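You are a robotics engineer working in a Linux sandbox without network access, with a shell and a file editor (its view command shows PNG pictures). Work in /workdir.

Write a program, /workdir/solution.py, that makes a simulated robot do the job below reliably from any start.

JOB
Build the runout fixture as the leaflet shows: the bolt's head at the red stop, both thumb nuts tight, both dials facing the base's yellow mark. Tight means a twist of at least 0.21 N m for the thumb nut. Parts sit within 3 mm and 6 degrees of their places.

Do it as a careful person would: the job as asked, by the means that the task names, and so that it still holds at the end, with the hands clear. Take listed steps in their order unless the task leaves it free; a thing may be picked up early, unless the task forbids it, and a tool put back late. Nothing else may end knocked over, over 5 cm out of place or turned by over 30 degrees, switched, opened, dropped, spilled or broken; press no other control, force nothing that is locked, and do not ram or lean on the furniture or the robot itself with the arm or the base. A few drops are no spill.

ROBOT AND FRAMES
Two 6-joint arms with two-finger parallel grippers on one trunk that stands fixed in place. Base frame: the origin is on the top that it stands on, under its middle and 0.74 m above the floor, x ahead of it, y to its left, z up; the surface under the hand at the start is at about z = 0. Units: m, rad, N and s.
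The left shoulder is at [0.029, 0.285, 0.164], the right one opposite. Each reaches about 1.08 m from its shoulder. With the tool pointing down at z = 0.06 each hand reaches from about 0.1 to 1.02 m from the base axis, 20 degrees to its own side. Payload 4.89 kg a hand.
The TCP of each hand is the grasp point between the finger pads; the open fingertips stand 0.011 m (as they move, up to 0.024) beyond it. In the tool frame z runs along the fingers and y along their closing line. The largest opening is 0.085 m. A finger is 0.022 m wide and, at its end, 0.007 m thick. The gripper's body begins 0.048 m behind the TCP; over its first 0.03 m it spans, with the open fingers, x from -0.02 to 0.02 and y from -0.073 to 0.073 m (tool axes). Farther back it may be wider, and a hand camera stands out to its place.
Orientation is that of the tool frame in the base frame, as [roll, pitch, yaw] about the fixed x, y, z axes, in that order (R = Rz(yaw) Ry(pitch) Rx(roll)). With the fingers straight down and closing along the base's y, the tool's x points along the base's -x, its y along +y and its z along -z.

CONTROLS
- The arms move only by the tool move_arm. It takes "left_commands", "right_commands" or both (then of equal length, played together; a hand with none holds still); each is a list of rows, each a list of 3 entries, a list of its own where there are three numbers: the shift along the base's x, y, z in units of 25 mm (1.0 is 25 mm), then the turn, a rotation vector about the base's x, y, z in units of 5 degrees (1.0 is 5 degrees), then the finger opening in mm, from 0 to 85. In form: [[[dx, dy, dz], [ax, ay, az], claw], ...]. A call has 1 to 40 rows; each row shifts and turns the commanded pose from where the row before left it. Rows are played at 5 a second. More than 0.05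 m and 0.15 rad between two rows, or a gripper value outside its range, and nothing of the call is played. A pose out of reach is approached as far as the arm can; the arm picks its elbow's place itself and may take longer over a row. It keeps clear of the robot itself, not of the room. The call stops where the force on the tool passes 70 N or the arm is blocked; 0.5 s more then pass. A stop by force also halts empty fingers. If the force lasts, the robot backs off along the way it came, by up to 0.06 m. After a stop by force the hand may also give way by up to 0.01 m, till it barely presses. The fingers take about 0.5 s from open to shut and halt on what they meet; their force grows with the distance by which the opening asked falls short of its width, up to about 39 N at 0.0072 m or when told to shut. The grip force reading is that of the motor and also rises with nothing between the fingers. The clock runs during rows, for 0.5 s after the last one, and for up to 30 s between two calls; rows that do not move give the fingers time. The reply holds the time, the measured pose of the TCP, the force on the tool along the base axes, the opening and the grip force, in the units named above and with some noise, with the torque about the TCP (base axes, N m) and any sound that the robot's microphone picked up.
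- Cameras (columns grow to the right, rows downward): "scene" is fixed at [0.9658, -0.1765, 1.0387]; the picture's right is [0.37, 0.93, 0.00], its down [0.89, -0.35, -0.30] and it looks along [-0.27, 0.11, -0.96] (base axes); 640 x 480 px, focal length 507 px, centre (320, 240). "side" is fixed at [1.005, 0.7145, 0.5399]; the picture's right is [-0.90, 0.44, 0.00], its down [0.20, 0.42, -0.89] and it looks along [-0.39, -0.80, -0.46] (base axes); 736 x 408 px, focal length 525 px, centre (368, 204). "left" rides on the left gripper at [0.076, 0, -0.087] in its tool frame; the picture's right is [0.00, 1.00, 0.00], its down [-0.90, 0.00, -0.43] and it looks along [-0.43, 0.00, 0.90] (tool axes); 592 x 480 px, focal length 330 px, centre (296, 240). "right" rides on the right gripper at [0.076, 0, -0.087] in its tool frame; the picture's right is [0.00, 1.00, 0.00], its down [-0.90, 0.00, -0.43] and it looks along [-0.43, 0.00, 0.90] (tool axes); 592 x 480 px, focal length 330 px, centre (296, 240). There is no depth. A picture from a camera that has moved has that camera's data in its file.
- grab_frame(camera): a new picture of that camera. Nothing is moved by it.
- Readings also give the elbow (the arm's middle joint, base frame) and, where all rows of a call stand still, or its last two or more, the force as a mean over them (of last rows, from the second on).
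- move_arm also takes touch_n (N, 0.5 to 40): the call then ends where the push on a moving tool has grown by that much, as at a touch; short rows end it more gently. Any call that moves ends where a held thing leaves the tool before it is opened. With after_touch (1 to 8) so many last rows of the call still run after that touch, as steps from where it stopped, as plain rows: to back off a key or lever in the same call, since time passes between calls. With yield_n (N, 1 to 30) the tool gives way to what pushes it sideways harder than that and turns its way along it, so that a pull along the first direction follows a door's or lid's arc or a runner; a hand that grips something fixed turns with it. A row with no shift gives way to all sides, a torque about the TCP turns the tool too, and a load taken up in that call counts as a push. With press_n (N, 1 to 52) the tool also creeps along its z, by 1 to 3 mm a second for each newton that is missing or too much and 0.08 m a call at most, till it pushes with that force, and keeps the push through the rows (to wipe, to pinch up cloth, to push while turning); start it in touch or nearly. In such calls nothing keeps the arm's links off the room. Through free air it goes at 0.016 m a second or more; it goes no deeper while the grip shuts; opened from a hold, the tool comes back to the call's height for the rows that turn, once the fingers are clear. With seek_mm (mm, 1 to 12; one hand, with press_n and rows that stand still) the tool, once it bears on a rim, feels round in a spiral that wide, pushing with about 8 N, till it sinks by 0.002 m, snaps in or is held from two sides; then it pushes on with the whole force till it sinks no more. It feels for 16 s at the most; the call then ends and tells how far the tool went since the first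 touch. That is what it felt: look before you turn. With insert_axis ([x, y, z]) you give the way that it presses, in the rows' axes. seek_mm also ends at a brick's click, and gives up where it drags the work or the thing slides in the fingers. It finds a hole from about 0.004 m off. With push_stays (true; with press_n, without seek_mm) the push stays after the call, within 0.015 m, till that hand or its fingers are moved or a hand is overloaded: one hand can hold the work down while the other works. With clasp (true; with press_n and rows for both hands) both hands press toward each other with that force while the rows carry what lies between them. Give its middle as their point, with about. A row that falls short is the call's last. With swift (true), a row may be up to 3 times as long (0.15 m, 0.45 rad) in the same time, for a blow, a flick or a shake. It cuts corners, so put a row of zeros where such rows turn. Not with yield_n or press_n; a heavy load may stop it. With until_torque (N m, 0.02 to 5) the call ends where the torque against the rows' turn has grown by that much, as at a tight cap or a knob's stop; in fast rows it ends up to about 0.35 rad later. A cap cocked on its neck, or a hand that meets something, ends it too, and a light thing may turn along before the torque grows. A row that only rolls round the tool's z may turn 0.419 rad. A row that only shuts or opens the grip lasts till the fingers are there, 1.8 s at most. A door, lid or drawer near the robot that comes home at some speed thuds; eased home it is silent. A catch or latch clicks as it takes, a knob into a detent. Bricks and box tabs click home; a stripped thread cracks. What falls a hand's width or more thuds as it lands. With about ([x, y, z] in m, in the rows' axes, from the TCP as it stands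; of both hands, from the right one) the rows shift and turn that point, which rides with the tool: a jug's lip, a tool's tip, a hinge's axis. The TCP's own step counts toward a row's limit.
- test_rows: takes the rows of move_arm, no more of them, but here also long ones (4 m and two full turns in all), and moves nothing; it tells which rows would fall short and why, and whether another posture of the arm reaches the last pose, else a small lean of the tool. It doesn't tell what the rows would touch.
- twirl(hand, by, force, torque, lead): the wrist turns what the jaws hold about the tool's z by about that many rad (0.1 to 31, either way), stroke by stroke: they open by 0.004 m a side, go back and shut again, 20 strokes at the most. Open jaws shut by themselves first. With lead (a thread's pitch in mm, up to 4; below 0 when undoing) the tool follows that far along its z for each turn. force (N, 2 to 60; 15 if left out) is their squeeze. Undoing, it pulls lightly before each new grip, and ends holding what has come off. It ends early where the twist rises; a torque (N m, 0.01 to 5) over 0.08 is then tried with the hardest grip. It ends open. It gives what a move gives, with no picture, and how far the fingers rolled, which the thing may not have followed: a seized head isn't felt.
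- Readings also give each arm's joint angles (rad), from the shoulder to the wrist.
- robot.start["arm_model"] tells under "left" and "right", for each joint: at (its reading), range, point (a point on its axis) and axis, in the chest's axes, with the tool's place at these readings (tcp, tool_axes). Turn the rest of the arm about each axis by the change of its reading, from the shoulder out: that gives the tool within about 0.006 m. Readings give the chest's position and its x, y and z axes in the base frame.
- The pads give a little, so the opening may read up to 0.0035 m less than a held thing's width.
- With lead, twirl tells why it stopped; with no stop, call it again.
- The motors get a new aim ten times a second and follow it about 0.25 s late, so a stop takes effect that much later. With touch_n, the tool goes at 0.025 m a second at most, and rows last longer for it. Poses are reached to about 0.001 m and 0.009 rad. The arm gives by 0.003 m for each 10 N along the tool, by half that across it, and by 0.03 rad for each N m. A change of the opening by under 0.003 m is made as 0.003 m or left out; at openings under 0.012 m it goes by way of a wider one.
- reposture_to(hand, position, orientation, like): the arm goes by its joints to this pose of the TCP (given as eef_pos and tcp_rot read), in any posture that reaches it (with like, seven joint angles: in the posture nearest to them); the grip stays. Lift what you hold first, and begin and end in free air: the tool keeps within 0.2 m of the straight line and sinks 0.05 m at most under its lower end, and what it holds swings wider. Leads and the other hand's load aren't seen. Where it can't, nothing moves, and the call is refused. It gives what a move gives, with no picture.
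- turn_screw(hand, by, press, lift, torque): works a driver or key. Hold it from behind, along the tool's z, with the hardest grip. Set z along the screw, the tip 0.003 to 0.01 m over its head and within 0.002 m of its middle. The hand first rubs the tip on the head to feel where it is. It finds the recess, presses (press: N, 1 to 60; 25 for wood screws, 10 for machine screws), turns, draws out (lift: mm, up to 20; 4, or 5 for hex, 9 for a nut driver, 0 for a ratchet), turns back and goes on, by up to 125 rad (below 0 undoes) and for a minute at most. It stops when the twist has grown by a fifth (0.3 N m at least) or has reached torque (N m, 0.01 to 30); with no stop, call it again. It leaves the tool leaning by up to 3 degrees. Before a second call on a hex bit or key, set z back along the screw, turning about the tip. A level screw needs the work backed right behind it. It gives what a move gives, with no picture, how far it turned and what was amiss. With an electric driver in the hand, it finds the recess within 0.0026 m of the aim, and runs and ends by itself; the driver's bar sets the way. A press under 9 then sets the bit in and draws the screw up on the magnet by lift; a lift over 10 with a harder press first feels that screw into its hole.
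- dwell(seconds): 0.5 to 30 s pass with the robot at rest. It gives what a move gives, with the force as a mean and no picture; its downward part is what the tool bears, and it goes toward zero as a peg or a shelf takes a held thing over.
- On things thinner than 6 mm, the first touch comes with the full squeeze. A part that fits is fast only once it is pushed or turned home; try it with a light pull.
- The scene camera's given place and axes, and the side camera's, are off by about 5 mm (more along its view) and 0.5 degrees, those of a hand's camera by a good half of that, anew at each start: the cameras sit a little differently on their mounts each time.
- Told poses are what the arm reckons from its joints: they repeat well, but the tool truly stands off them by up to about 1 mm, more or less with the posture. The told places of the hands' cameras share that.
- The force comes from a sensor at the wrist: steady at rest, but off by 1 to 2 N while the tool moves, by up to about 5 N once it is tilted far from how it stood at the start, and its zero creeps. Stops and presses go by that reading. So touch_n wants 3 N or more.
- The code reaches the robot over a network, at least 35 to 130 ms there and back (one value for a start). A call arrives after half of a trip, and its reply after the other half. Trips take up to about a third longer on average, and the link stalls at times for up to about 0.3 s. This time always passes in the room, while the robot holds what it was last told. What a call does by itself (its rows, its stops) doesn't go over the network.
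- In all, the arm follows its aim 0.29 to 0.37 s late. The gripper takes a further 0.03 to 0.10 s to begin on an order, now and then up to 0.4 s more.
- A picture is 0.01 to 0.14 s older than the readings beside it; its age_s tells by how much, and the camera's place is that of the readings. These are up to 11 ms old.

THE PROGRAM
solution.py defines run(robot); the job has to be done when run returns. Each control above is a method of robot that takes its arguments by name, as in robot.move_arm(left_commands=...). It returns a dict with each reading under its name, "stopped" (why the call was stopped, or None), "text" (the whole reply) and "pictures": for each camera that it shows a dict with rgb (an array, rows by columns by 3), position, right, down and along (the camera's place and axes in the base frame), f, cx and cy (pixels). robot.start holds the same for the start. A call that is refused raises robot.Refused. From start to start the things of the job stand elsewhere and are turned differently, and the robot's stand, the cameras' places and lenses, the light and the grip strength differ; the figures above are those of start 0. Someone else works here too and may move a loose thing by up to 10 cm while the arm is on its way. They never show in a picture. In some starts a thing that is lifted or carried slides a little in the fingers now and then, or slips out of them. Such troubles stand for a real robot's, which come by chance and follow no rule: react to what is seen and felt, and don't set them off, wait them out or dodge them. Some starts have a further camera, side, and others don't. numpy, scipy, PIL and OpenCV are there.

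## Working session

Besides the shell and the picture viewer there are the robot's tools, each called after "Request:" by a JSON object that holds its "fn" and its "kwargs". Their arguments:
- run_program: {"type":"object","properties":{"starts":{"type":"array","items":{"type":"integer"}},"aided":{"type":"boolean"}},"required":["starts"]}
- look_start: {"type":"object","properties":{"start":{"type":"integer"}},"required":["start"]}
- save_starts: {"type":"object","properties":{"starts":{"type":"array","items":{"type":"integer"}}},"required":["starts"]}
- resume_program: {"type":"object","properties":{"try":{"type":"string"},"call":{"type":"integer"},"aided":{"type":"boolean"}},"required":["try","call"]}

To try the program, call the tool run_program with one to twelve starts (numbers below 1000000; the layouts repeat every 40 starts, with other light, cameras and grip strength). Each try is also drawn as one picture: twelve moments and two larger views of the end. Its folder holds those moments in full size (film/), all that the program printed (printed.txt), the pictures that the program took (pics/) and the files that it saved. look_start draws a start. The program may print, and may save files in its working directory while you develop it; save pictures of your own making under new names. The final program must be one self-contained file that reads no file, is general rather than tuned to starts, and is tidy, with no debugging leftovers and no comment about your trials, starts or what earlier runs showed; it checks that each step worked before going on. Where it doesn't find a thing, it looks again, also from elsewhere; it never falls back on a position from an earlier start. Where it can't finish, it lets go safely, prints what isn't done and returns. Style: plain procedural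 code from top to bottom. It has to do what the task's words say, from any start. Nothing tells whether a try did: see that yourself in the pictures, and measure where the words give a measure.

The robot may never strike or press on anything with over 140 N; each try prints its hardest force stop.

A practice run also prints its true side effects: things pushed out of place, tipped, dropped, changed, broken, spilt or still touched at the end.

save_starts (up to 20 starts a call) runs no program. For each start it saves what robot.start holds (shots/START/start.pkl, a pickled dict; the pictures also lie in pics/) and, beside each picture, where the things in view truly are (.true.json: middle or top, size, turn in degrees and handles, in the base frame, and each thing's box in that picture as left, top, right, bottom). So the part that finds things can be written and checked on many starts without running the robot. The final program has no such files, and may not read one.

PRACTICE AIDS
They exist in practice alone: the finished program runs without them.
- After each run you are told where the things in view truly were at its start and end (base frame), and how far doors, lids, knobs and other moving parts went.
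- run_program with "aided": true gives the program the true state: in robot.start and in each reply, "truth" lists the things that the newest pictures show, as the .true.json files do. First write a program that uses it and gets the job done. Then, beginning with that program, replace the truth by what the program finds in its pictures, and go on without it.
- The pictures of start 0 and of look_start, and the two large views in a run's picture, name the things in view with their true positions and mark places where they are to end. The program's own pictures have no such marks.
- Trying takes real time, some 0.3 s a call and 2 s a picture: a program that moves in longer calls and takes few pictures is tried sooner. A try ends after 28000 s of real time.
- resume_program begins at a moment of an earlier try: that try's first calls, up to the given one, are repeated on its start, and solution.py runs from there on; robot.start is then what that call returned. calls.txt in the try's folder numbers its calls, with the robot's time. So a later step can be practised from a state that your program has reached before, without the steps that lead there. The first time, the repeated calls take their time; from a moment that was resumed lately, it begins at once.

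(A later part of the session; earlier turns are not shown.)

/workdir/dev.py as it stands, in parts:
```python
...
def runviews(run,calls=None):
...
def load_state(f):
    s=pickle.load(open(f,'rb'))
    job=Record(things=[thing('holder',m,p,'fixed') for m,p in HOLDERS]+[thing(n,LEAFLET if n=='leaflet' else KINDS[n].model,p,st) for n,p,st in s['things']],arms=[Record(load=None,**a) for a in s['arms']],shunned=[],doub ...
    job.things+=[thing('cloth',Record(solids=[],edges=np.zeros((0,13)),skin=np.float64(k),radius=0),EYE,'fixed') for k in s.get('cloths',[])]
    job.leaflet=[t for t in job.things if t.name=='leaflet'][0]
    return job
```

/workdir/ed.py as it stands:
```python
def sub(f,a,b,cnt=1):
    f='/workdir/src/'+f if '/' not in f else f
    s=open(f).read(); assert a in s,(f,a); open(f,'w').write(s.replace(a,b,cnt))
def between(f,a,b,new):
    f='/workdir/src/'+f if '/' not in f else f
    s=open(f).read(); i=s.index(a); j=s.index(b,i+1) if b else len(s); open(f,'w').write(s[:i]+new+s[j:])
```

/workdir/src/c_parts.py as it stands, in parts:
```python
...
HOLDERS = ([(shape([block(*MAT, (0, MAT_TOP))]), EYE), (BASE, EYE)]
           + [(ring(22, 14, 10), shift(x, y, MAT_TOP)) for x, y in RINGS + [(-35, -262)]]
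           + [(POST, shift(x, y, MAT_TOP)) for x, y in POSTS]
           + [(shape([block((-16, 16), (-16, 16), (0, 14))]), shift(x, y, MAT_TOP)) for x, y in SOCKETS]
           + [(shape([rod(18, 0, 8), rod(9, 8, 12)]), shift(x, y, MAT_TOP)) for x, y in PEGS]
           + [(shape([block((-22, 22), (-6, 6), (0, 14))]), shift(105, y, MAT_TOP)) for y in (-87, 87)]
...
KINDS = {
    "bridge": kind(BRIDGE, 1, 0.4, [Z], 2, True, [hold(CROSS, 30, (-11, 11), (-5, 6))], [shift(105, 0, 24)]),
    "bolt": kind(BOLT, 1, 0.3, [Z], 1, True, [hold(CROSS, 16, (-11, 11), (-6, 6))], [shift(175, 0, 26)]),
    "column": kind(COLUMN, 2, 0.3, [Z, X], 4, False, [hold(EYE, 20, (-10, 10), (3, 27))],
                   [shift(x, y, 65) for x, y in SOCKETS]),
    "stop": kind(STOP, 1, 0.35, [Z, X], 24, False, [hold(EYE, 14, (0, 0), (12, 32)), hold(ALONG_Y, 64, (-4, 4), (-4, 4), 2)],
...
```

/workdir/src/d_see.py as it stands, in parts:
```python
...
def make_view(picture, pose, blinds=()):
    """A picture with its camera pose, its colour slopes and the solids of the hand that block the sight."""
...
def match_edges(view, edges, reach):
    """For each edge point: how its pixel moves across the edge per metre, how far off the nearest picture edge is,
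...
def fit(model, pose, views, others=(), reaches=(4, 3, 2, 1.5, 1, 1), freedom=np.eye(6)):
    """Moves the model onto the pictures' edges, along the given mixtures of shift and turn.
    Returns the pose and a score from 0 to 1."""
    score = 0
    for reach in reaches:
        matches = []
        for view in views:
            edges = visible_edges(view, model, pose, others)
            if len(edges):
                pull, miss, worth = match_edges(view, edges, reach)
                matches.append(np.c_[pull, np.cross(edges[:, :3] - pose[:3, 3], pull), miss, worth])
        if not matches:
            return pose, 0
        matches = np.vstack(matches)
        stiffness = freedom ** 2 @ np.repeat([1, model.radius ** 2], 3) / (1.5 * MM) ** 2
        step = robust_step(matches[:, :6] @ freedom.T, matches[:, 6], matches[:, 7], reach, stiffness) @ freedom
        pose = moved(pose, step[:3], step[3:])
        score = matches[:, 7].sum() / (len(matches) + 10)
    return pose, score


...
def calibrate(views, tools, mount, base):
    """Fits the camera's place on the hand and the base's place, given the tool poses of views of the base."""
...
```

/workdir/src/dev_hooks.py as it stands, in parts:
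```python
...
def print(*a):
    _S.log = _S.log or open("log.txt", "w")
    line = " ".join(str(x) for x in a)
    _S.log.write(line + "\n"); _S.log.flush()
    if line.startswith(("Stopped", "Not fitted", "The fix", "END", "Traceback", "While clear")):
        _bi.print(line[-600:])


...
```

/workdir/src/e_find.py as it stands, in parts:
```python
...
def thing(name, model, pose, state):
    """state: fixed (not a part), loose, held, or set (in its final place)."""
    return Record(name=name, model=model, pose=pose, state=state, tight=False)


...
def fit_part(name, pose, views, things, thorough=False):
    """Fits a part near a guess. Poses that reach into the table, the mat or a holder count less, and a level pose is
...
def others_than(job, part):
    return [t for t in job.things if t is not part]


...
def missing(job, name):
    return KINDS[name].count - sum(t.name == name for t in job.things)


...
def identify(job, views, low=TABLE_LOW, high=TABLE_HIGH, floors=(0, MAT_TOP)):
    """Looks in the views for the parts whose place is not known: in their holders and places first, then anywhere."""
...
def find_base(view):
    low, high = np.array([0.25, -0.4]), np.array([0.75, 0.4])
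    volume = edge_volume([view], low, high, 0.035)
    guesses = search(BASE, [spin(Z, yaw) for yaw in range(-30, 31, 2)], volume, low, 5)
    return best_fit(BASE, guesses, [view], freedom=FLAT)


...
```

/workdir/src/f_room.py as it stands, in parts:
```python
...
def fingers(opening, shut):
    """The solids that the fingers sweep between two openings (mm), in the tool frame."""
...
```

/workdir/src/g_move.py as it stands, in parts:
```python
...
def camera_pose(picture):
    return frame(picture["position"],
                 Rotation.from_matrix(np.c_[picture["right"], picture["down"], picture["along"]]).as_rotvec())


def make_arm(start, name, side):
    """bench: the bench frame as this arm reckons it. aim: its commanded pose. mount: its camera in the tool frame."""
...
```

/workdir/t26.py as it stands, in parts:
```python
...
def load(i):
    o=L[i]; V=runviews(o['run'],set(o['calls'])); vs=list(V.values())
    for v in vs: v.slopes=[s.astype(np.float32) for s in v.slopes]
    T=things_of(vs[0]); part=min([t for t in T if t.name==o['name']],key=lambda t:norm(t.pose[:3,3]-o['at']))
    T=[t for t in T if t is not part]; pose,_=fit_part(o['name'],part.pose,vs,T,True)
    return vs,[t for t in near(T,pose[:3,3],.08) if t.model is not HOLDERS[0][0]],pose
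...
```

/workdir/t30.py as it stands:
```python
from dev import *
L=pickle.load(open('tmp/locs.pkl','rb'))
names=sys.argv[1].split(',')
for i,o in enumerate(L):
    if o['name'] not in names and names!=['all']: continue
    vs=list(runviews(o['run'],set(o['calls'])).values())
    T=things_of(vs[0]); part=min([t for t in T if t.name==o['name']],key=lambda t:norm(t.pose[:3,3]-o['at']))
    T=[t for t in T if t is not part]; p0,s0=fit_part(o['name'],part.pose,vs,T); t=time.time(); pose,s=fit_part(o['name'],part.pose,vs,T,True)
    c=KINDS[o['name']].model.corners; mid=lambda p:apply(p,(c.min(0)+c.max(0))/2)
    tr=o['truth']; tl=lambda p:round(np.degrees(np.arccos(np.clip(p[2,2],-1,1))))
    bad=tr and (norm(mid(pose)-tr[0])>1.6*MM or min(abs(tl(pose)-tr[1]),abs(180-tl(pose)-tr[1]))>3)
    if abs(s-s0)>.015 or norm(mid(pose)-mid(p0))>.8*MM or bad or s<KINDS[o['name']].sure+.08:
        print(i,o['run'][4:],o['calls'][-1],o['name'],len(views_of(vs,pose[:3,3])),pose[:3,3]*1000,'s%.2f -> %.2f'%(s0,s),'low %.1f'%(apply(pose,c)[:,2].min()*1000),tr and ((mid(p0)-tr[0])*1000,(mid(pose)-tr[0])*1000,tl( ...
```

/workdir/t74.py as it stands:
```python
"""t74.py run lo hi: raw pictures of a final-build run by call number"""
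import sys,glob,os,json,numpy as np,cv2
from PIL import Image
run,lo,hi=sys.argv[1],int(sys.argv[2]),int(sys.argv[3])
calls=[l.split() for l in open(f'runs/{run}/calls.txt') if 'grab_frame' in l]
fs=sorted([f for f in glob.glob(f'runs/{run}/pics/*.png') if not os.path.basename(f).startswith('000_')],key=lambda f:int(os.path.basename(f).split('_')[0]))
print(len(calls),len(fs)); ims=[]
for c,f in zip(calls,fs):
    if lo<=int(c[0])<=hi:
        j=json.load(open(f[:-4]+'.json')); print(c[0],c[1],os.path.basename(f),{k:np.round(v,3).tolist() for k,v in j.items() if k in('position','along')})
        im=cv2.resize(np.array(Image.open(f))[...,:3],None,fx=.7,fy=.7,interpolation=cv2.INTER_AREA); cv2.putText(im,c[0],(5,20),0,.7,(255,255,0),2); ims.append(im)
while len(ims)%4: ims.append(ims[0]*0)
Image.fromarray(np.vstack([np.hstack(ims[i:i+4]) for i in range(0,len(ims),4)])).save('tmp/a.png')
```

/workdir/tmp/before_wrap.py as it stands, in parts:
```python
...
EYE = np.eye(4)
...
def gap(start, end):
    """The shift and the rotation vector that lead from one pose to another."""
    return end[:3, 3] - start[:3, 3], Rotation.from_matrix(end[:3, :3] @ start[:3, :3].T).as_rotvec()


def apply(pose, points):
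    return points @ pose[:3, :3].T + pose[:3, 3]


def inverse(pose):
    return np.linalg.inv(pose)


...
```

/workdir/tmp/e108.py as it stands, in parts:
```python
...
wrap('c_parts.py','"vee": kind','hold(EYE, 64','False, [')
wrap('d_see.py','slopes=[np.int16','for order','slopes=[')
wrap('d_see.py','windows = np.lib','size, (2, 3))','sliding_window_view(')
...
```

```bash
cd /workdir; cat dev.py; cat src/dev_hooks.py; python t74.py 030_start126 44 80 | tail -20
```

```text
import glob,pickle,time,tools,sys
exec(''.join(open(f).read() for f in sorted(glob.glob('/workdir/src/[a-j]_*.py'))))
MOUNT0=np.eye(4); MOUNT0[:3,:3]=Rotation.from_matrix(np.array([[0,1,0],[-.9025,0,-.4305],[-.4305,0,.9025]]).T).as_matrix(); MOUNT0[:3,3]=[.0763,0,-.0874]
BL=[np.array([[-1,.15],[1,.15],[1,1],[-1,1]])]
def toolpose(p):
    t=tools.camT(p['pic'])@inverse(MOUNT0); t[:3,:3]=Rotation.from_matrix(t[:3,:3]).as_matrix(); t[:3,3]=p['r'][p['cam']+'_eef_pos']; return t
def dataset(n,verbose=False):
    P=pickle.load(open(f'/workdir/data/{n}.pkl','rb')); out=[]; bases={}
    for h in('right','left'):
        Q=[p for p in P if p['cam']==h]; T=[toolpose(p) for p in Q]; V=[make_view(p['pic'],t@MOUNT0,BL) for p,t in zip(Q,T)]
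        low=np.array([.25,-.4]); vol=edge_volume(V[:1],low,np.array([.7,.4]),.035)
        c=search(BASE,[spin(Z,a) for a in range(-20,21,2)],vol,low,1)[0]
        c,s=fit(BASE,c,V[:1],freedom=np.eye(6)[[0,1,5]])
        idx=[i for i,p in enumerate(Q) if p['tag'] in('base',)]
        m,b,sc=calibrate([V[i] for i in idx],[T[i] for i in idx],MOUNT0,c)
        if verbose: print(n,h,np.round(c[:3,3]*1000,1),round(s,2),np.round(b[:3,3]*1000,1),np.round(np.degrees(gap(EYE,b)[1][2]),2),np.round(np.r_[gap(MOUNT0,m)]*1000,1),round(sc,2))
        for v,t,p in zip(V,T,Q): v.pose=inverse(b)@t@m; v.tag=p['tag']; v.hand=h
        out+=V; bases[h]=b
    return out,bases
def draw(v,things,sc=2,im=None):
    if im is None: im=cv2.resize(v.rgb,None,fx=sc,fy=sc,interpolation=cv2.INTER_CUBIC)
    for m,pose in things:
        for p in project(v,visible_edges(v,m,pose)[:,:3]): cv2.circle(im,(int(round((p[0]+.5)*sc-.5)),int(round((p[1]+.5)*sc-.5))),int(sc>1),(0,255,0),-1)
    return im
def crop(v,m,pose,size=240,r=None,over=True):
    r=r or m.radius*1.3+.008; p=project(v,pose[:3,3]); R=r*v.f/norm(v.pose[:3,3]-pose[:3,3]); k=size/2/R
    im=cv2.warpAffine(v.rgb,np.array([[k,0,size/2-p[0]*k],[0,k,size/2-p[1]*k]]),(size,size),flags=cv2.INTER_CUBIC)
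    if over:
        for q in (project(v,visible_edges(v,m,pose)[:,:3])-p)*k+size/2: cv2.circle(im,(int(round(q[0])),int(round(q[1]))),1,(0,255,0),-1)
    return im
SETS=[1,3,40,42,44,45,46,47,48,49,51,54]
def world(n):
    th,cl,B=pickle.load(open(f'/workdir/tmp/world{n}.pkl','rb')); r=tools.load(n%40)
    job=Record(things=[thing('holder',m,p,'fixed') for m,p in HOLDERS]+[thing(k,LEAFLET,p,'fixed') if k=='leaflet' else thing(k,KINDS[k].model,p,'loose') for k,p in th],clutter=cl,shunned=[],doubted=[],searches=[],arms=[make_arm(r,'right',-1),make_arm(r,'left',1)])
    for a in job.arms: a.bench=B[a.name]
    return job
GOALS=[('dowel',shift(x,y,35)) for y in(-62,62) for x in(-20,20)]+[('riser',shift(0,y,36)@spin(Z,90)) for y in(-62,62)]+[('vee',shift(0,y,56)@spin(Z,90)) for y in(-62,62)]+[('stop',shift(0,-100,50)),('bolt',shift(0,-8,66.8))]+[('column',shift(0,y,73)) for y in(-130,130)]+[('bridge',shift(0,0,106))]+[('washer',shift(0,y,117.5)) for y in(-130,130)]+[('nut',shift(0,y,124)) for y in(-130,130)]+[('dial',shift(0,y,143.5)) for y in(-33,33)]
from PIL import Image
import os
def runviews(run,calls=None):
    D=pickle.load(open(f'/workdir/runs/{run}/views.pkl','rb')); out={}
    fs=sorted([f for f in glob.glob(f'/workdir/runs/{run}/pics/*.png') if f.endswith(('left.png','right.png'))],key=lambda f:int(os.path.basename(f).split('_')[0]))[-len(D):]
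    for d,f in zip(D,fs):
        assert d['arm'] in f
        if calls is not None and not (calls(d) if callable(calls) else d['call'] in calls): continue
        corners=[apply(inverse(d['mount']),s.corners) for s in fingers(round(d['width'])+2,round(d['width']))]
        v=make_view(dict(rgb=np.array(Image.open(f))[...,:3].copy(),f=d['f'],cx=d['centre'][0]+.5,cy=d['centre'][1]+.5),inverse(d['bench'])@d['told']@d['mount'],[c[:,:2]/np.maximum(c[:,2:],.01) for c in corners])
        v.open[-50:]=0; v.d=Record(**d); v.call=d['call']; out[d['call']]=v
    return out
def things_of(v): return [thing('holder',m,p,'fixed') for m,p in HOLDERS]+[thing(n,LEAFLET if n=='leaflet' else KINDS[n].model,p,s) for n,p,s in v.d.things]
def note(*a): pass
np.set_printoptions(suppress=True,linewidth=200,precision=1)
def load_state(f):
    s=pickle.load(open(f,'rb'))
    job=Record(things=[thing('holder',m,p,'fixed') for m,p in HOLDERS]+[thing(n,LEAFLET if n=='leaflet' else KINDS[n].model,p,st) for n,p,st in s['things']],arms=[Record(load=None,**a) for a in s['arms']],shunned=[],doubted=[],searches=[])
    job.things+=[thing('cloth',Record(solids=[],edges=np.zeros((0,13)),skin=np.float64(k),radius=0),EYE,'fixed') for k in s.get('cloths',[])]
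    job.leaflet=[t for t in job.things if t.name=='leaflet'][0]
    return job


# ---- development hooks
import pickle as _pickle, base64 as _b64, time as _time, traceback as _tb, builtins as _bi, resource as _res, os as _os
np.set_printoptions(suppress=True, linewidth=220, precision=1)
_S = Record(calls=0, views=[], time=0, truth=None, setbacks=0, log=None, last=None)


def print(*a):
    _S.log = _S.log or open("log.txt", "w")
    line = " ".join(str(x) for x in a)
    _S.log.write(line + "\n"); _S.log.flush()
    if line.startswith(("Stopped", "Not fitted", "The fix", "END", "Traceback", "While clear")):
        _bi.print(line[-600:])


class _Counted:
    def __init__(self, robot):
        self.robot, self.start, self.Refused = robot, robot.start, robot.Refused

    def __getattr__(self, name):
        def call(**k):
            _S.calls += 1
            r = getattr(self.robot, name)(**k)
            _S.time = r.get("time", _S.time)
            _S.truth = r.get("truth", _S.truth)
            _S.last = r
            return r
        return call


def trace(job, arm, reply, rows, options):
    short = norm(gap(arm.aim, arm.told)[0]) > 4 * MM
    if options or reply["stopped"] or VERBOSE or short:
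        extra = reply["text"] if VERBOSE > 1 or "seek_mm" in options or short and not options else ""
        extra = " ".join(l for l in extra.split("\n") if not l.startswith(("left_", "right_", "chest", "time")))
        print(f"  #{_S.calls} t{_S.time:.0f} {arm.name[0]} n{len(rows)} {options} at{arm.pose[:3, 3] * 1000} err{gap(arm.aim, arm.told)[0] * 1000} F{arm.force} T{arm.torque * 100} g{arm.squeeze} w{arm.width:.1f} {reply['stopped'] or ''} {extra}")


def note(what, name, pose, was, score):
    by, turn = gap(was, pose)
    print(f"  #{_S.calls} t{_S.time:.0f} {what} {name} at{pose[:3, 3] * 1000} d{by * 1000} r{np.degrees(turn)} s{score:.2f}" + (f" up{pose[2, :3]}" if what.startswith("found") else ""))


def _things(job):
    return [(t.name, t.pose, t.state) for t in job.things if t.name not in ("holder", "cloth")]


def keep_view(job, arm, view):
    _S.views.append(dict(call=_S.calls, arm=arm.name, told=view.told, f=view.f, centre=view.centre, width=arm.width, grip=arm.grip if arm.load else None,
                         load=arm.load and arm.load.name, bench=arm.bench, mount=arm.mount, things=_things(job), truth=_S.truth))


def checkpoint(job):
    tick_off(job)
    state = dict(calls=_S.calls, things=_things(job), cloths=[t.model.skin.astype(np.float16) for t in job.things if t.name == "cloth"], searches=job.searches,
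                 doubted=[(t.name, t.pose, t.state) for t in job.doubted], shunned=job.shunned, home=job.leaflet_home, arms=[{k: v for k, v in vars(a).items() if k != "load"} for a in job.arms])
    _pickle.dump(state, open(f"state{_S.calls}.pkl", "wb"))
    _pickle.dump(_S.views, open("views.pkl", "wb"))
    print(f"CHECKPOINT call {_S.calls} done {len(STEPS) - len(steps_left(job))} t{_S.time:.0f} cpu{_time.process_time():.0f} missing {[n for n in KINDS if missing(job, n)]}")


def restore(job):
    if not STATE:
        return None
    state = _pickle.loads(_b64.b64decode(STATE))
    _S.calls = state["calls"]
    job.searches, job.shunned = state.get("searches", []), state.get("shunned", [])
    job.doubted = [thing(n, KINDS[n].model, p, s) for n, p, s in state.get("doubted", [])]
    job.things = [thing("holder", m, p, "fixed") for m, p in HOLDERS] + [thing(n, LEAFLET if n == "leaflet" else KINDS[n].model, p, s) for n, p, s in state["things"]]
    job.things += [thing("cloth", Record(solids=[], edges=np.zeros((0, 13)), skin=np.float64(s), radius=0), EYE, "fixed") for s in state.get("cloths", [])]
    job.arms = [Record(load=None, **a) for a in state["arms"]]
    job.leaflet = [t for t in job.things if t.name == "leaflet"][0]
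    job.leaflet_home = state.get("home", job.leaflet.pose)
    for t in job.things:
        if t.state == "set":
            t.tight = True
            t.pose = min((g for n, g in STEPS if n == t.name), key=lambda g: norm(gap(g, t.pose)[0]))
    return True


_make_arm, _run, _build, _tighten = make_arm, run, build, tighten


def make_arm(start, name, side):
    return None if STATE else _make_arm(start, name, side)


def build(job):
    if QUICK:
        for name, goal in STEPS:
            if name == "nut":
                goal[2, 3] += 7.5 * MM
    restore(job)
    _build(job)


def tighten(job, arm, target):
    if not QUICK:
        return _tighten(job, arm, target)
    twirl(job, arm, 5)
    arm.load.tight = True


def setback(job):
    _S.setbacks += 1
    print(f"   (at #{_S.calls} t{_S.time:.0f})")
    if _S.setbacks > MOST_SETBACKS:
        raise Stuck("dev: too many setbacks")


def truths(r, job):
    T = r.get("truth")
    if not T:
        return []
    T = T["things"] if isinstance(T, dict) else T
    back = inverse(job.arms[0].bench)
    yaw = np.degrees(gap(EYE, job.arms[0].bench)[1][2])
    return [(t["name"], apply(back, np.array(t["centre"])) * 1000, t.get("tilt"), round((t.get("yaw") or 0) - yaw)) for t in T if "centre" in t]


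def finished(job):
    if "truth" in job.robot.start:
        for t in truths(job.robot.grab_frame(camera="scene"), job):
            print("TRUE", *t)


def run(robot):
    try:
        _run(_Counted(robot))
    except Exception:
        print(_tb.format_exc())
    _pickle.dump(_S.views, open("views.pkl", "wb"))
    print(f"END call {_S.calls} t{_S.time:.0f} cpu{_time.process_time():.0f} setbacks {_S.setbacks} mem {_res.getrusage(0).ru_maxrss // 1000} cores {_os.cpu_count()}")
852 852
45 67.0 055_left.png {'position': [0.425, -0.098, 0.223], 'along': [0.433, 0.001, -0.902]}
47 69.5 057_left.png {'position': [0.525, -0.097, 0.244], 'along': [-0.045, -0.001, -0.999]}
49 73.6 060_left.png {'position': [0.466, -0.082, 0.239], 'along': [0.139, -0.231, -0.963]}
51 76.3 062_left.png {'position': [0.499, 0.038, 0.226], 'along': [-0.116, -0.703, -0.701]}
53 78.3 064_left.png {'position': [0.455, 0.032, 0.3], 'along': [0.007, -0.429, -0.903]}
55 80.2 067_left.png {'position': [0.454, 0.122, 0.3], 'along': [0.007, -0.43, -0.903]}
57 82.1 069_left.png {'position': [0.453, 0.212, 0.3], 'along': [0.008, -0.431, -0.902]}
59 84.1 071_left.png {'position': [0.454, 0.303, 0.3], 'along': [0.0, -0.431, -0.902]}
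61 86.0 074_left.png {'position': [0.453, 0.392, 0.3], 'along': [0.001, -0.432, -0.902]}
63 89.1 076_left.png {'position': [0.393, 0.322, 0.3], 'along': [0.372, -0.211, -0.904]}
65 92.0 079_left.png {'position': [0.553, 0.284, 0.3], 'along': [0.374, 0.213, -0.902]}
67 94.9 081_left.png {'position': [0.634, 0.274, 0.3], 'along': [-0.005, 0.429, -0.903]}
69 96.8 083_left.png {'position': [0.634, 0.184, 0.3], 'along': [-0.006, 0.429, -0.903]}
71 98.7 086_left.png {'position': [0.635, 0.093, 0.3], 'along': [-0.006, 0.43, -0.903]}
73 100.6 088_left.png {'position': [0.635, 0.003, 0.3], 'along': [-0.003, 0.433, -0.902]}
75 102.5 090_left.png {'position': [0.636, -0.087, 0.3], 'along': [-0.003, 0.433, -0.902]}
77 104.8 093_left.png {'position': [0.5, -0.233, 0.227], 'along': [-0.127, 0.7, -0.702]}
79 107.7 095_left.png {'position': [0.467, -0.113, 0.24], 'along': [0.132, 0.228, -0.965]}
```

View /workdir/tmp/a.png

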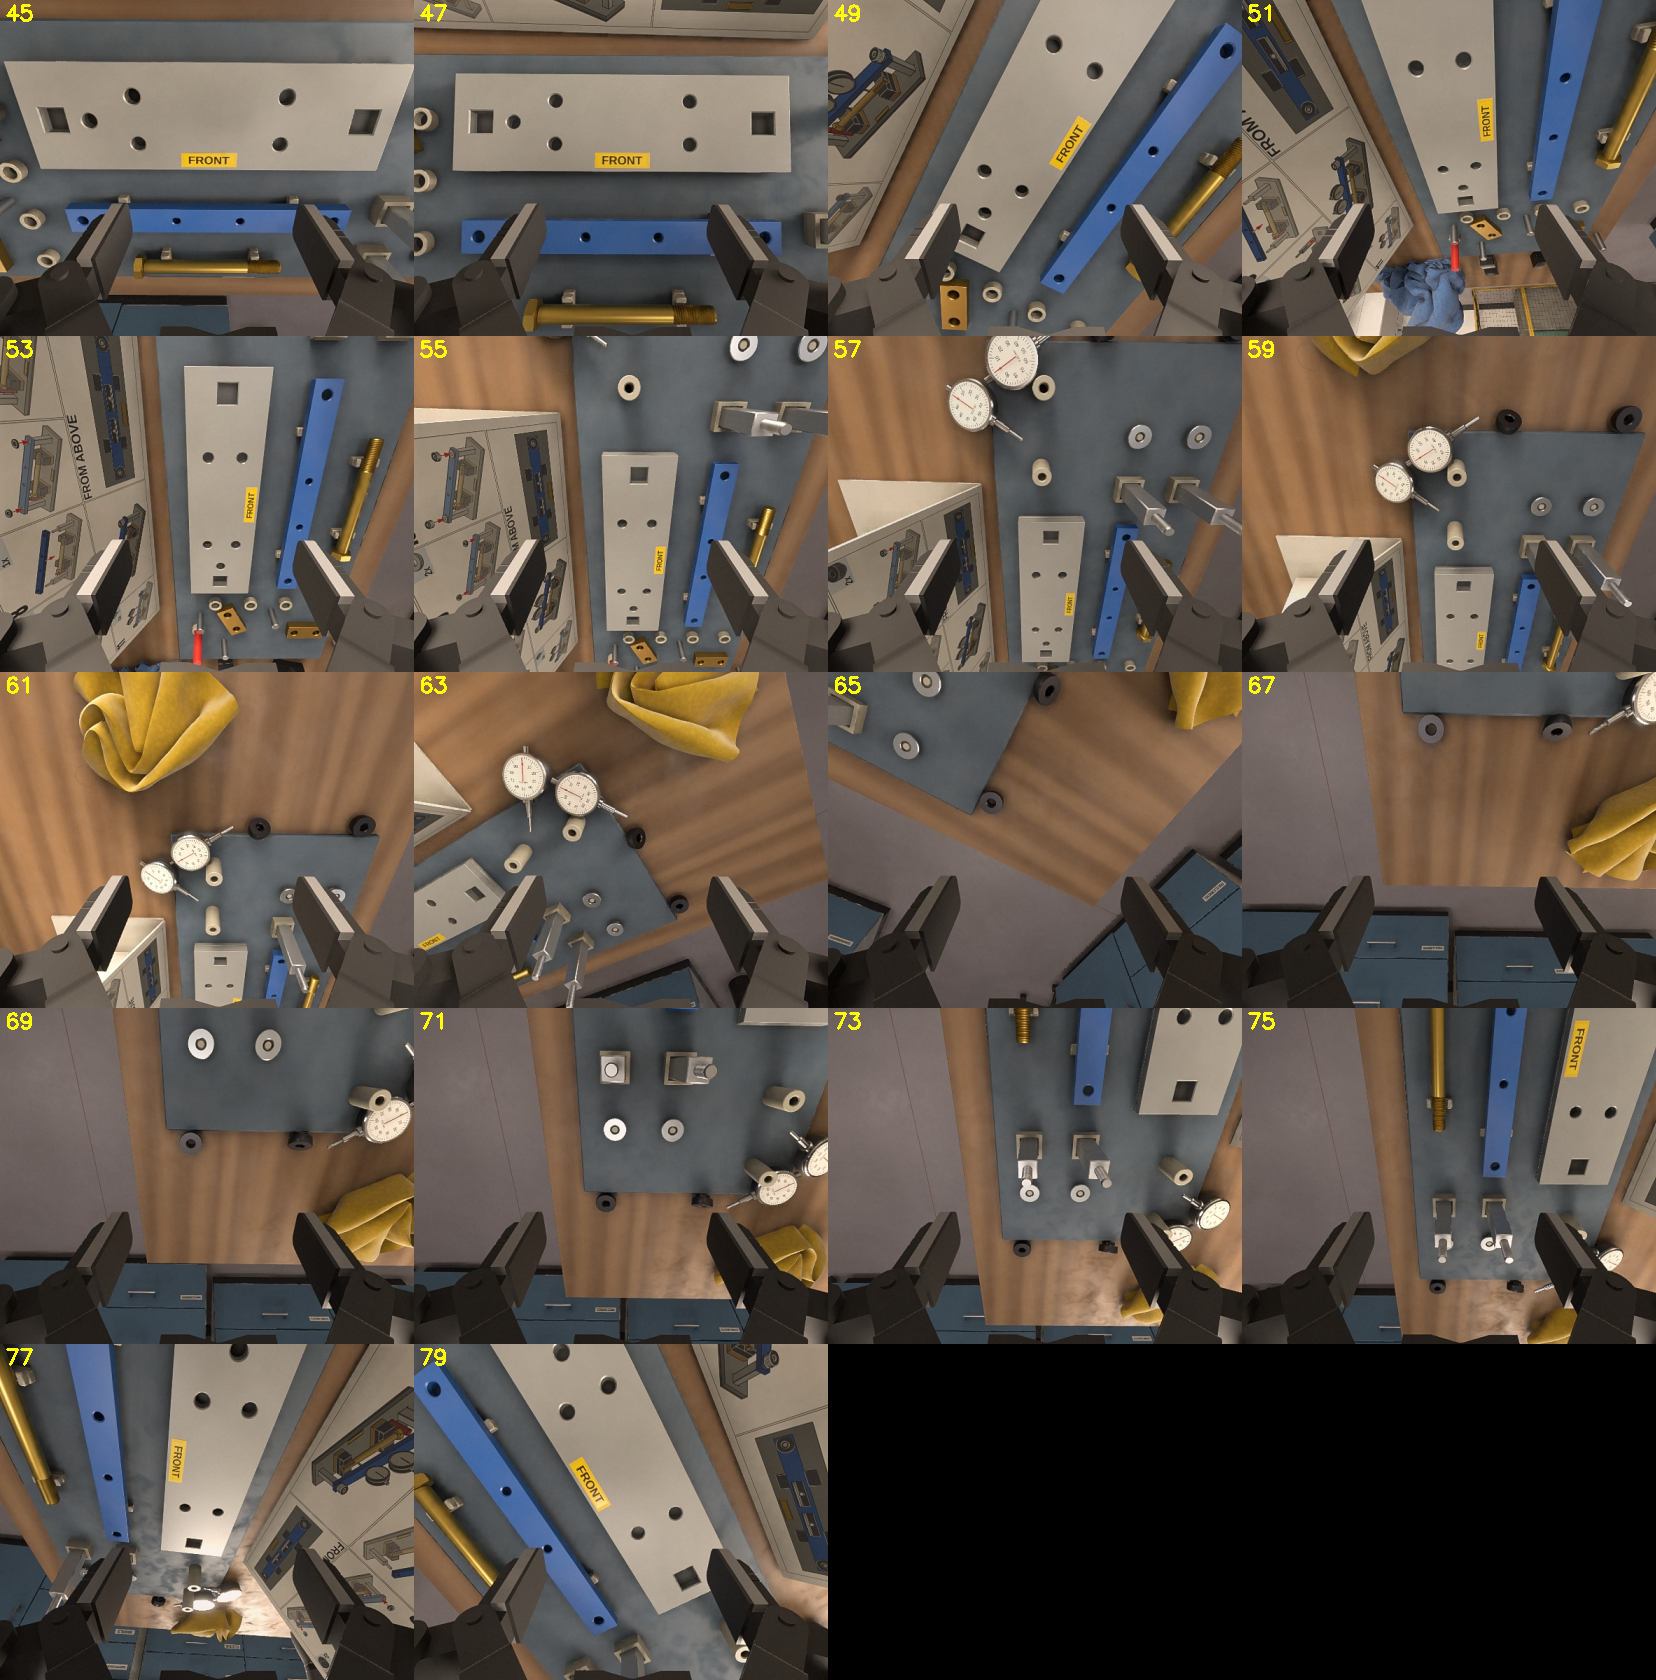

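```bash
cd /workdir; cat > t75.py <<'EOF'
from dev import *
for run in sorted(glob.glob('runs/0[23]*')):
    st=sorted(glob.glob(f'{run}/state*.pkl'),key=lambda f:int(f.split('state')[1][:-4]))
    if not st or int(st[0].split('state')[1][:-4])>90: continue
    s=pickle.load(open(st[0],'rb')); r,l=s['arms']
    by,turn=gap(r['bench'],l['bench'])
    print(run,'L-R',by*1000,round(turn[2]*1000,1),' mounts',*[np.r_[gap(a['told_mount'],a['mount'])]*1000 for a in (r,l)])
EOF
python t75.py
```

```text
runs/020_start12 L-R [ 0.7 -0.   1.2] -4.2  mounts [-2.4 -3.7  3.   1.4  2.2 -3.5] [-0.8 -0.7 -0.5 -0.9  1.8  1.7]
runs/020_start14 L-R [-0.   0.1 -0.3] -2.4  mounts [-0.9 -0.6  1.5 -2.3  2.9 -5.5] [ 1.1 -0.3 -3.5  4.7  0.4  4.2]
runs/020_start2 L-R [-0.2  0.1  0.2] -3.7  mounts [-0.3 -1.4  0.9  2.1  0.4 -6. ] [ 0.4 -1.1 -2.8 -4.4 -3.1 -1.6]
runs/020_start5 L-R [-0.2 -0.4  0.2] -1.5  mounts [-1.   1.3 -1.2  3.   7.1 -1.3] [-5.1  1.  -0.2 -1.3 -3.3 -1.8]
runs/020_start6 L-R [-0.1 -0.4 -0.2] 6.4  mounts [-3.  -0.4  1.1 -2.  -2.7  6.7] [ 2.8  1.4  6.2 -2.8  4.  -3.7]
runs/020_start7 L-R [ 0.2 -0.5 -0.5] -2.0  mounts [ 1.4 -0.1 -1.  -1.4 -0.5  0.7] [ 0.8  0.6  1.9  2.2 -4.4 -0.8]
runs/020_start8 L-R [-0.1  0.1  0.6] -2.3  mounts [-2.9  2.3  3.   0.   0.1 -2. ] [ 2.7  1.1 -4.8 -1.3  2.2  5.2]
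runs/022_start1 L-R [ 0.2 -0.2  0.2] -0.0  mounts [-3.3  1.6  3.2  4.7 -5.2  2.8] [-3.9 -2.2  4.4 -2.1  1.5 -3.4]
runs/022_start14 L-R [-0.1 -0.2 -0. ] -3.8  mounts [-0.7 -0.3  1.9 -2.2  2.5 -3.5] [ 1.4 -0.2 -3.4  4.1 -0.4  7.8]
runs/022_start21 L-R [-0.7  0.4 -0.2] 0.4  mounts [ 2.  -1.3 -1.   0.1 -1.2  0.7] [-2.  -1.3  6.4 -4.7 -1.6 -2. ]
runs/022_start5 L-R [-0.1 -0.6 -0.1] -7.0  mounts [-0.4  1.  -1.3  2.4  5.2 -5.4] [-5.2  1.3 -0.2 -0.6 -3.3  0. ]
runs/022_start9 L-R [0.1 0.1 0.6] -4.3  mounts [-2.7  1.6 -0.2 -3.  -2.1 -7.1] [ 4.7 -3.  -4.1 -5.5 -0.9 -1.6]
runs/023_start1 L-R [ 0.2 -0.1  0.4] -1.7  mounts [-3.2  1.2  3.1  3.9 -6.2  2.2] [-3.9 -2.3  4.1 -2.8  1.  -1.9]
runs/023_start10 L-R [-0.4 -0.4 -0.2] -7.3  mounts [ 2.5  1.6  0.   6.6 -1.4  0.6] [ 0.4 -1.8  1.2  5.1  6.5  9.2]
runs/023_start11 L-R [-0.4 -0.8 -0.2] 3.2  mounts [-1.2 -1.6  0.9 -1.2 -0.9 -5.2] [0.8 0.9 0.8 5.6 2.3 1.9]
runs/023_start21 L-R [-0.6  0.5  0. ] 2.4  mounts [ 1.8 -1.4 -0.6  0.7 -0.4  0.1] [-2.2 -1.8  6.5 -5.8 -0.7 -4.6]
runs/023_start24 L-R [ 0.1 -0.7  0. ] 6.2  mounts [-0.2 -0.8  3.2  1.1  0.2  3.7] [-1.3  0.9 -0.7  6.2  1.8 -3.7]
runs/023_start3 L-R [ 0.3  0.8 -0.8] 2.8  mounts [ 2.2 -0.7 -0.3 -2.8  1.7 -3.8] [ 0.9 -1.2  2.8  0.2 -2.   0.8]
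runs/023_start5 L-R [-0.  -0.4 -0.2] -0.5  mounts [-0.3  1.2 -1.6  1.9  4.6 -0.9] [-5.9  1.  -0.6 -1.4 -1.3 -2.3]
runs/023_start9 L-R [-0.1  0.5  0.1] 1.4  mounts [-2.1  1.4 -0.6 -4.  -3.7 -5.6] [ 4.7 -3.1 -3.9 -5.5 -0.2 -5.9]
runs/025_start10 L-R [-0.3 -0.3  0.2] -1.9  mounts [ 2.6  1.9 -0.2  7.  -1.7  2.3] [ 1.  -2.   0.4  5.4  5.   5.5]
runs/025_start13 L-R [-0.5  0.1  0.1] 3.1  mounts [-3.1 -0.6  3.4 -3.3  5.1  3.3] [ 0.3  0.7  4.  -2.3 -4.  -5.5]
runs/025_start15 L-R [ 0.1  0.2 -1.3] -3.5  mounts [ 1.1  2.2  0.3 -1.9 -2.5 -4.9] [-1.6  0.9 -2.2  1.3 -1.5 -6.8]
runs/025_start17 L-R [-1.2  0.7  0.2] 4.1  mounts [ 1.4 -1.9 -1.   1.1  2.2 -1.6] [ 2.  -0.  -1.5 -0.7 -0.4  1.3]
runs/025_start18 L-R [ 0.1 -0.2  1.3] -3.5  mounts [-2.9  0.2  4.4 -1.2 -5.5 -2.8] [ 0.8 -1.3 -0.8  1.   1.3  4.4]
runs/025_start20 L-R [-0.4  0.3 -0.6] 2.5  mounts [ 0.5 -0.7  1.4  2.7  2.1 -4.4] [ 0.4  0.8  1.8 -4.2 -2.7 -6.6]
runs/025_start22 L-R [-0.7  0.6  0.8] -3.4  mounts [-1.7  5.3 -0.4  7.1  0.3 -7.6] [-0.4 -2.2  9.  -2.7  1.8 -0.7]
runs/025_start23 L-R [ 0.1  0.  -0.1] 3.4  mounts [-0.1 -1.8  1.1 -0.5  1.   0.1] [-0.7  1.2  3.4  1.6  4.7 -3.5]
runs/025_start25 L-R [ 0.7 -0.1  0.4] 0.8  mounts [-0.  -2.7 -2.4 -3.2  1.1 -5.5] [ 1.7 -2.4  2.5 -2.1  2.8  1.7]
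runs/025_start26 L-R [-0.5  0.1 -0.5] 0.6  mounts [-4.2 -1.8 -1.8 -4.1 -3.2  0.8] [-0.4  0.3  0.9  4.5  1.8 -3.4]
runs/025_start9 L-R [0.  0.4 0.4] -0.0  mounts [-2.4  1.5 -0.2 -3.2 -2.5 -5.9] [ 4.8 -2.9 -3.7 -4.9 -0.9 -4.8]
runs/026_start16 L-R [0.  0.1 0.5] 6.5  mounts [-3.2  1.1 -0.7  3.1  3.3  4.4] [ 1.4 -0.6  4.   1.6  5.7 -3.3]
runs/026_start27 L-R [-0.7 -0.1 -1.2] 5.4  mounts [-5.7 -2.7  0.8 -5.1  2.3  1.9] [ 1.9  2.  -0.5 -2.8  6.4 -2.5]
runs/026_start28 L-R [-0.5 -0.2 -0.6] 3.3  mounts [0.1 0.8 6.6 0.3 2.1 6.2] [ 4.6  0.4 -1.1 -2.  -3.7 -3.5]
runs/026_start29 L-R [ 0.  -0.1  0.8] -2.5  mounts [ 0.5 -0.2  2.2 -0.9 -1.6 -1.4] [-2.4 -1.4  6.2 -1.3 -4.7 -3.3]
runs/026_start30 L-R [ 0.1 -0.3  0.4] 3.3  mounts [-2.9 -2.4  2.1  0.4  8.5  0.3] [ 0.7 -1.9  2.9 -3.6  2.  -8. ]
runs/026_start31 L-R [ 0.6 -0.   0.6] 0.3  mounts [-0.8  2.   0.7 -0.8  1.  -2.7] [-0.5 -1.9  3.9 -6.3 -4.6 -7.3]
runs/026_start32 L-R [-0.2 -0.2  0.8] 6.3  mounts [-1.   0.2  4.3 -2.8  2.6  2. ] [-0.8 -0.6 -3.8  2.6 -0.3 -6.4]
runs/026_start33 L-R [0.2 0.4 0.4] 7.0  mounts [-1.7 -0.6  2.7 -1.8  3.8 -0.3] [-6.5 -2.7  3.7 -1.2  1.3 -3.3]
runs/028_start34 L-R [-0.2 -0.3  0.7] 6.3  mounts [-1.5  0.5 -3.6  0.9  2.1  1.1] [-2.8 -0.7  8.1  3.2  0.5 -1.6]
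runs/028_start35 L-R [-0.8  0.1  0.4] 7.3  mounts [-5.3 -1.3  6.7 -5.8  3.5  2.6] [ 1.5 -0.5  0.1 -2.8  2.1 -0.8]
runs/028_start36 L-R [ 0.3  0.  -0.3] 1.7  mounts [ 0.5  1.1 -2.3 -3.7  0.3 -1.7] [ 1.8 -0.3 -1.1  0.8 -2.2  4.6]
runs/028_start37 L-R [-0.5  1.   1.2] 7.1  mounts [-1.4  1.8  5.9  1.4  3.6  0.8] [-3.4 -1.   5.8  4.  -1.3 -4.6]
runs/028_start38 L-R [0.2 0.2 0.2] 3.0  mounts [-3.9 -0.7  3.7 -0.9  5.1  2.7] [ 3.1 -1.6 -1.  -1.8 -4.5  0.3]
runs/028_start39 L-R [ 0.5 -0.3  0.8] 1.3  mounts [-2.4 -3.1  4.2 -0.4  4.2 -1.5] [-0.4 -3.1 -0.4 -7.9 -2.8  4.3]
runs/028_start56 L-R [0.7 0.8 1.3] -5.9  mounts [ 1.7  1.9 -3.6 -4.9  3.7 -6.8] [-2.   0.7  2.2  4.7 -3.1  8.1]
runs/028_start67 L-R [-0.1 -0.4 -0.2] -1.9  mounts [ 2.4  1.7 -6.5  4.8  1.5  2.4] [ 0.2  0.9  2.6  6.6 -1.   4.2]
runs/032_start126 L-R [-0.3  0.2 -0.1] 11.6  mounts [-2.2 -1.4 -3.7  0.2  5.3  5.7] [ -1.6  -4.2   2.8   0.3  -2.9 -13.1]
```

```bash
cd /workdir; cat > t76.py <<'EOF'
from dev import *
def first_state(run):
    st=sorted(glob.glob(f'runs/{run}/state*.pkl'),key=lambda f:int(f.split('state')[1][:-4]))
    return st[0],int(st[0].split('state')[1][:-4])
def true_yaw(V):
    for v in V:
        T=v.d.truth
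        if T:
            T=T['things'] if isinstance(T,dict) else T
            for t in T:
                if t['name']=='gauge bridge': return t
if __name__=='__main__':
  for run in sys.argv[1:]:
    f,n=first_state(run); job=load_state(f)
    V=list(runviews(run,lambda d:6<d['call']<=n).values()); out=[]
    for a in job.arms:
        own=[v for v in V if v.d.arm==a.name]
        b0=own[0].d.bench
        base=own[:4]+own[-2:]
        res=[]
        for vs in base,own:
            m,b,s=calibrate(vs,[v.d.told for v in vs],a.told_mount,b0)
            res.append((m,b,s))
        out.append(res)
    yaw=lambda b:gap(EYE,b)[1][2]*1000
    print(run,' '.join('| L-R %s %5.1f R %6.1f s %.2f %.2f'%(gap(r[1],l[1])[0]*1000,yaw(l[1])-yaw(r[1]),yaw(r[1]),r[2],l[2]) for r,l in zip(*out)),flush=True)
EOF
time python t76.py 032_start126 020_start5 022_start5 023_start5 025_start9 022_start9 023_start9 023_start10 025_start10 028_start37 028_start35 026_start33 028_start56
```

```text
Traceback (most recent call last):
  File "/workdir/t76.py", line 22, in <module>
    m,b,s=calibrate(vs,[v.d.told for v in vs],a.told_mount,b0)
          ~~~~~~~~~^^^^^^^^^^^^^^^^^^^^^^^^^^^^^^^^^^^^^^^^^^^
  File "<string>", line 420, in calibrate
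  File "<string>", line 357, in match_edges
  File "<string>", line 357, in <genexpr>
cv2.error: OpenCV(4.12.0) /io/opencv/modules/imgproc/src/imgwarp.cpp:1703: error: (-215:Assertion failed) !_map1.empty() in function 'remap'


real	0m2.512s
user	0m2.533s
sys	0m0.186s
```

```bash
cd /workdir; cp -r src src_bak11; cat > tmp/e109.py <<'EOF'
from ed import *
sub('d_see.py','''            pull, miss, worth = match_edges(view, edges, reach)
            camera = [-part @ tool[:3, :3] for part in (pull, np.cross(edges[:, :3] - view.pose[:3, 3], pull))]
            matches.append(np.c_[np.hstack(camera), pull, np.cross(edges[:, :3] - base[:3, 3], pull)[:, 2], miss, worth])
''','''            if len(edges):
                pull, miss, worth = match_edges(view, edges, reach)
                camera = [-part @ tool[:3, :3] for part in (pull, np.cross(edges[:, :3] - view.pose[:3, 3], pull))]
                turning = np.cross(edges[:, :3] - base[:3, 3], pull)[:, 2]
                matches.append(np.c_[np.hstack(camera), pull, turning, miss, worth])
''')
EOF
PYTHONPATH=. python tmp/e109.py; time python t76.py 032_start126 020_start5 022_start5 023_start5 025_start9 022_start9 023_start9 023_start10 025_start10 028_start37 028_start35 026_start33 028_start56
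```

```text
032_start126 | L-R [-0.3  0.2 -0.1]  11.6 R    1.6 s 0.78 0.71 | L-R [-0.6  0.5 -0.3]   1.0 R    0.6 s 0.79 0.73
020_start5 | L-R [-0.2 -0.4  0.1]   1.1 R    0.3 s 0.76 0.73 | L-R [-0.1 -0.1  0.2]  -0.0 R    0.4 s 0.77 0.72
022_start5 | L-R [-0.1 -0.6 -0.2]   0.6 R   -0.5 s 0.77 0.72 | L-R [ 0.  -0.1 -0.2]  -0.7 R    0.7 s 0.77 0.72
023_start5 | L-R [-0.  -0.4 -0.2]   0.7 R    2.3 s 0.76 0.73 | L-R [-0.  -0.2 -0.3]   0.2 R    0.3 s 0.76 0.72
025_start9 | L-R [0.  0.4 0.4]  -0.0 R    4.4 s 0.75 0.76 | L-R [-0.   0.7  0.4]  -0.9 R    1.4 s 0.75 0.75
022_start9 | L-R [0.1 0.1 0.6]  -0.3 R    1.6 s 0.75 0.76 | L-R [0.  0.4 0.4]   0.0 R    1.2 s 0.75 0.75
023_start9 | L-R [-0.1  0.5  0.1]   0.8 R    4.6 s 0.75 0.76 | L-R [-0.   0.7  0.1]  -1.4 R    1.6 s 0.76 0.74
023_start10 | L-R [-0.4 -0.3 -0.2]  -5.0 R    0.8 s 0.79 0.72 | L-R [-0.3 -0.1 -0.2]   0.3 R    0.4 s 0.80 0.72
025_start10 | L-R [-0.3 -0.3  0.2]  -1.9 R   -0.6 s 0.79 0.72 | L-R [-0.3 -0.1  0.1]   0.6 R    0.4 s 0.80 0.72
028_start37 | L-R [-0.5  1.   1.2]   7.1 R   -3.3 s 0.76 0.74 | L-R [-0.6  1.1  1.1]   2.6 R   -0.7 s 0.77 0.75
028_start35 | L-R [-0.8  0.1  0.4]   7.3 R   -5.0 s 0.76 0.76 | L-R [-0.7  0.   0.5]   0.7 R   -1.7 s 0.77 0.74
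026_start33 | L-R [0.2 0.4 0.4]   7.0 R   -4.5 s 0.72 0.76 | L-R [0.1 0.5 0.3]   0.6 R    0.2 s 0.72 0.73
028_start56 | L-R [0.7 0.8 1.3]  -5.9 R    2.4 s 0.75 0.73 | L-R [0.7 0.8 1.4]   0.8 R   -0.4 s 0.77 0.72
real	0m39.222s
user	0m35.207s
sys	0m0.611s
```

```bash
cd /workdir; cat > t77.py <<'EOF'
"""t77.py run start n: survey of a final-build run, offline, with the base views alone and with all views"""
from dev import *
import json
run,start,n=sys.argv[1],sys.argv[2],int(sys.argv[3])
S=pickle.load(open(f'shots/{start}/start.pkl','rb'))
arms=[make_arm(S,'right',-1),make_arm(S,'left',1)]
calls=[int(l.split()[0]) for l in open(f'runs/{run}/calls.txt') if 'grab_frame' in l]
fs=sorted([f for f in glob.glob(f'runs/{run}/pics/*.png') if not os.path.basename(f).startswith('000_')],key=lambda f:int(os.path.basename(f).split('_')[0]))
V=[]
for c,f in zip(calls,fs):
    if c>n: break
    j=json.load(open(f[:-4]+'.json')); j['rgb']=np.array(Image.open(f))[...,:3].copy(); a=arms['left' in f]
    corners=[apply(inverse(a.mount),s.corners) for s in fingers(87,85)]
    v=make_view(j,camera_pose(j),[k[:,:2]/np.maximum(k[:,2:],.01) for k in corners]); v.open[-50:]=0
    v.told=camera_pose(j)@inverse(a.told_mount); v.arm=a; v.call=c; V.append(v)
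b0,s=find_base(V[0]); V=[v for v in V if v.call>7]
for mode in 'old','new':
    for a in arms:
        own=[v for v in V if v.arm is a]; vs=own if mode=='new' else own[:4]+own[-2:]
        m,b,s=calibrate(vs,[v.told for v in vs],a.told_mount,b0)
        print(mode,a.name,len(own),'yaw',round(gap(EYE,b)[1][2]*1000,1),round(s,2))
        for v in own: v.pose=inverse(b)@v.told@m
    job=Record(things=[thing('holder',m,p,'fixed') for m,p in HOLDERS],doubted=[])
    identify(job,V)
    print(mode,'missing',[(k,missing(job,k)) for k in KINDS if missing(job,k)])
    for t in job.things:
        if t.name in('column','washer'): print('  ',t.name,t.pose[:3,3]*1000,round(fit_part(t.name,t.pose,V,others_than(job,t))[1],2))
EOF
time python t77.py 030_start126 126 79
```

```text
old right 18 yaw 8.8 0.77
old left 18 yaw 16.4 0.72
old missing [('stop', 1), ('washer', 2)]
   column [-114.4  104.1   15.5] 0.4
   column [171.8 196.   65. ] 0.37
new right 18 yaw 0.8 0.78
new left 18 yaw 1.7 0.73
new missing []
   washer [100.  264.4  20. ] 0.66
   washer [170.  264.3  20. ] 0.64
   column [100.3 196.4  65. ] 0.54
   column [169.9 196.5  65. ] 0.54
real	7m17.926s
user	7m11.078s
sys	0m0.564s
```

```bash
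cd /workdir; cat runs/0[23]*/log.txt | grep -o "stopped in.*" | sed 's/[0-9]\+/N/g' | cut -c1-150 | sort | uniq -c | sort -rn | head -20; grep -l "passed its limit" runs/0[23]*/log.txt; cat build.py; cat ed.py; grep -n "leaflet_home\|locate_base\|calibrate" src/*.py t30.py | cut -c1-170
```

```text
    596 stopped in row N (right hand): the force on the tool changed by as much as was asked; the commanded pose now lies on the row's line, as far along as t
    579 stopped in row N (left hand): the force on the tool changed by as much as was asked; the commanded pose now lies on the row's line, as far along as th
     24 stopped in row N (left hand): it sank and bears again, or is held from two sides; the commanded pose is now the measured one left joints allow a turn 
     16 stopped in row N (right hand): it sank and bears again, or is held from two sides; the commanded pose is now the measured one right joints allow a tur
      8 stopped in row N (left hand): the held thing left the tool; the commanded pose is now the measured one left joints allow a turn about the tool's z of:
      5 stopped in row N (right hand): the held thing left the tool; the commanded pose is now the measured one right joints allow a turn about the tool's z o
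      4 stopped in row N (left hand): the held thing left the tool; the commanded pose is now the measured one 
      3 stopped in row N (right hand): the held thing left the tool; the commanded pose is now the measured one 
      1 stopped in row N (right hand): the arm was blocked (upper arm on something outside); the commanded pose is now the measured one).
      1 stopped in row N (right hand): the arm was blocked (upper arm on something outside); the commanded pose is now the measured one 
      1 stopped in row N (left hand): the arm was blocked; the commanded pose is now the measured one).
      1 stopped in row N (left hand): the arm was blocked; the commanded pose is now the measured one left joints allow a turn about the tool's z of: [N.N, -N
"""build.py [final] [state=runs/X/stateN.pkl] [last=N] [verbose=N] [extra=file]"""
import sys,glob,base64,re
a=dict((x.split('=')+[1])[:2] for x in sys.argv[1:])
s=''.join(open(f).read() for f in sorted(glob.glob('/workdir/src/[a-z]_*.py')))
if 'final' in a:
    s=''.join(l for l in s.splitlines(True) if not l.rstrip().endswith('# dev'))
else:
    st=base64.b64encode(open(a['state'],'rb').read()) if 'state' in a else None
    s+=open('/workdir/src/dev_hooks.py').read()+f"\nVERBOSE={a.get('verbose',0)}\nMOST_SETBACKS={a.get('setbacks',4)}\nQUICK={a.get('quick',0)}\nLAST_STEP={a.get('last',99)}\nSTATE={st!r}\n"
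    if 'extra' in a: s+=open(a['extra']).read()
compile(s,'solution.py','exec'); open('/workdir/solution.py','w').write(s); print(s.count('\n'),'lines')
def sub(f,a,b,cnt=1):
    f='/workdir/src/'+f if '/' not in f else f
    s=open(f).read(); assert a in s,(f,a); open(f,'w').write(s.replace(a,b,cnt))
def between(f,a,b,new):
    f='/workdir/src/'+f if '/' not in f else f
    s=open(f).read(); i=s.index(a); j=s.index(b,i+1) if b else len(s); open(f,'w').write(s[:i]+new+s[j:])
src/d_see.py:117:def calibrate(views, tools, mount, base):
src/dev_hooks.py:57:                 doubted=[(t.name, t.pose, t.state) for t in job.doubted], shunned=job.shunned, home=job.leaflet_home, arms=[{k: v for k, v in vars(a)
src/dev_hooks.py:74:    job.leaflet_home = state.get("home", job.leaflet.pose)
src/g_move.py:174:def calibrate_arm(arm, base_views, other_views=()):
src/g_move.py:175:    arm.mount, arm.bench, score = calibrate(base_views, [view.told for view in base_views], arm.mount, arm.bench)
src/g_move.py:176:    print("calibrated", arm.name, arm.bench[:3, 3], np.concatenate(gap(arm.told_mount, arm.mount)) * 1000, score)  # dev
src/g_move.py:192:def locate_base(job, arm):
src/g_move.py:221:    """Finds the base and the leaflet, calibrates both hand cameras on the base, and finds everything else."""
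src/g_move.py:223:        locate_base(job, job.arms[0])
src/g_move.py:229:        calibrate_arm(arm, base_views, own + (views if arm is job.arms[0] else []))
src/g_move.py:232:    job.leaflet.pose = job.leaflet_home = find_leaflet(views.pop(1))[0]
src/j_job.py:146:        away = 0 if job.leaflet_home is None else gap(job.leaflet.pose, job.leaflet_home)[0][1]
src/j_job.py:195:    if job.leaflet_home is None:
src/j_job.py:248:                 things=[], leaflet=None, leaflet_home=None,
```

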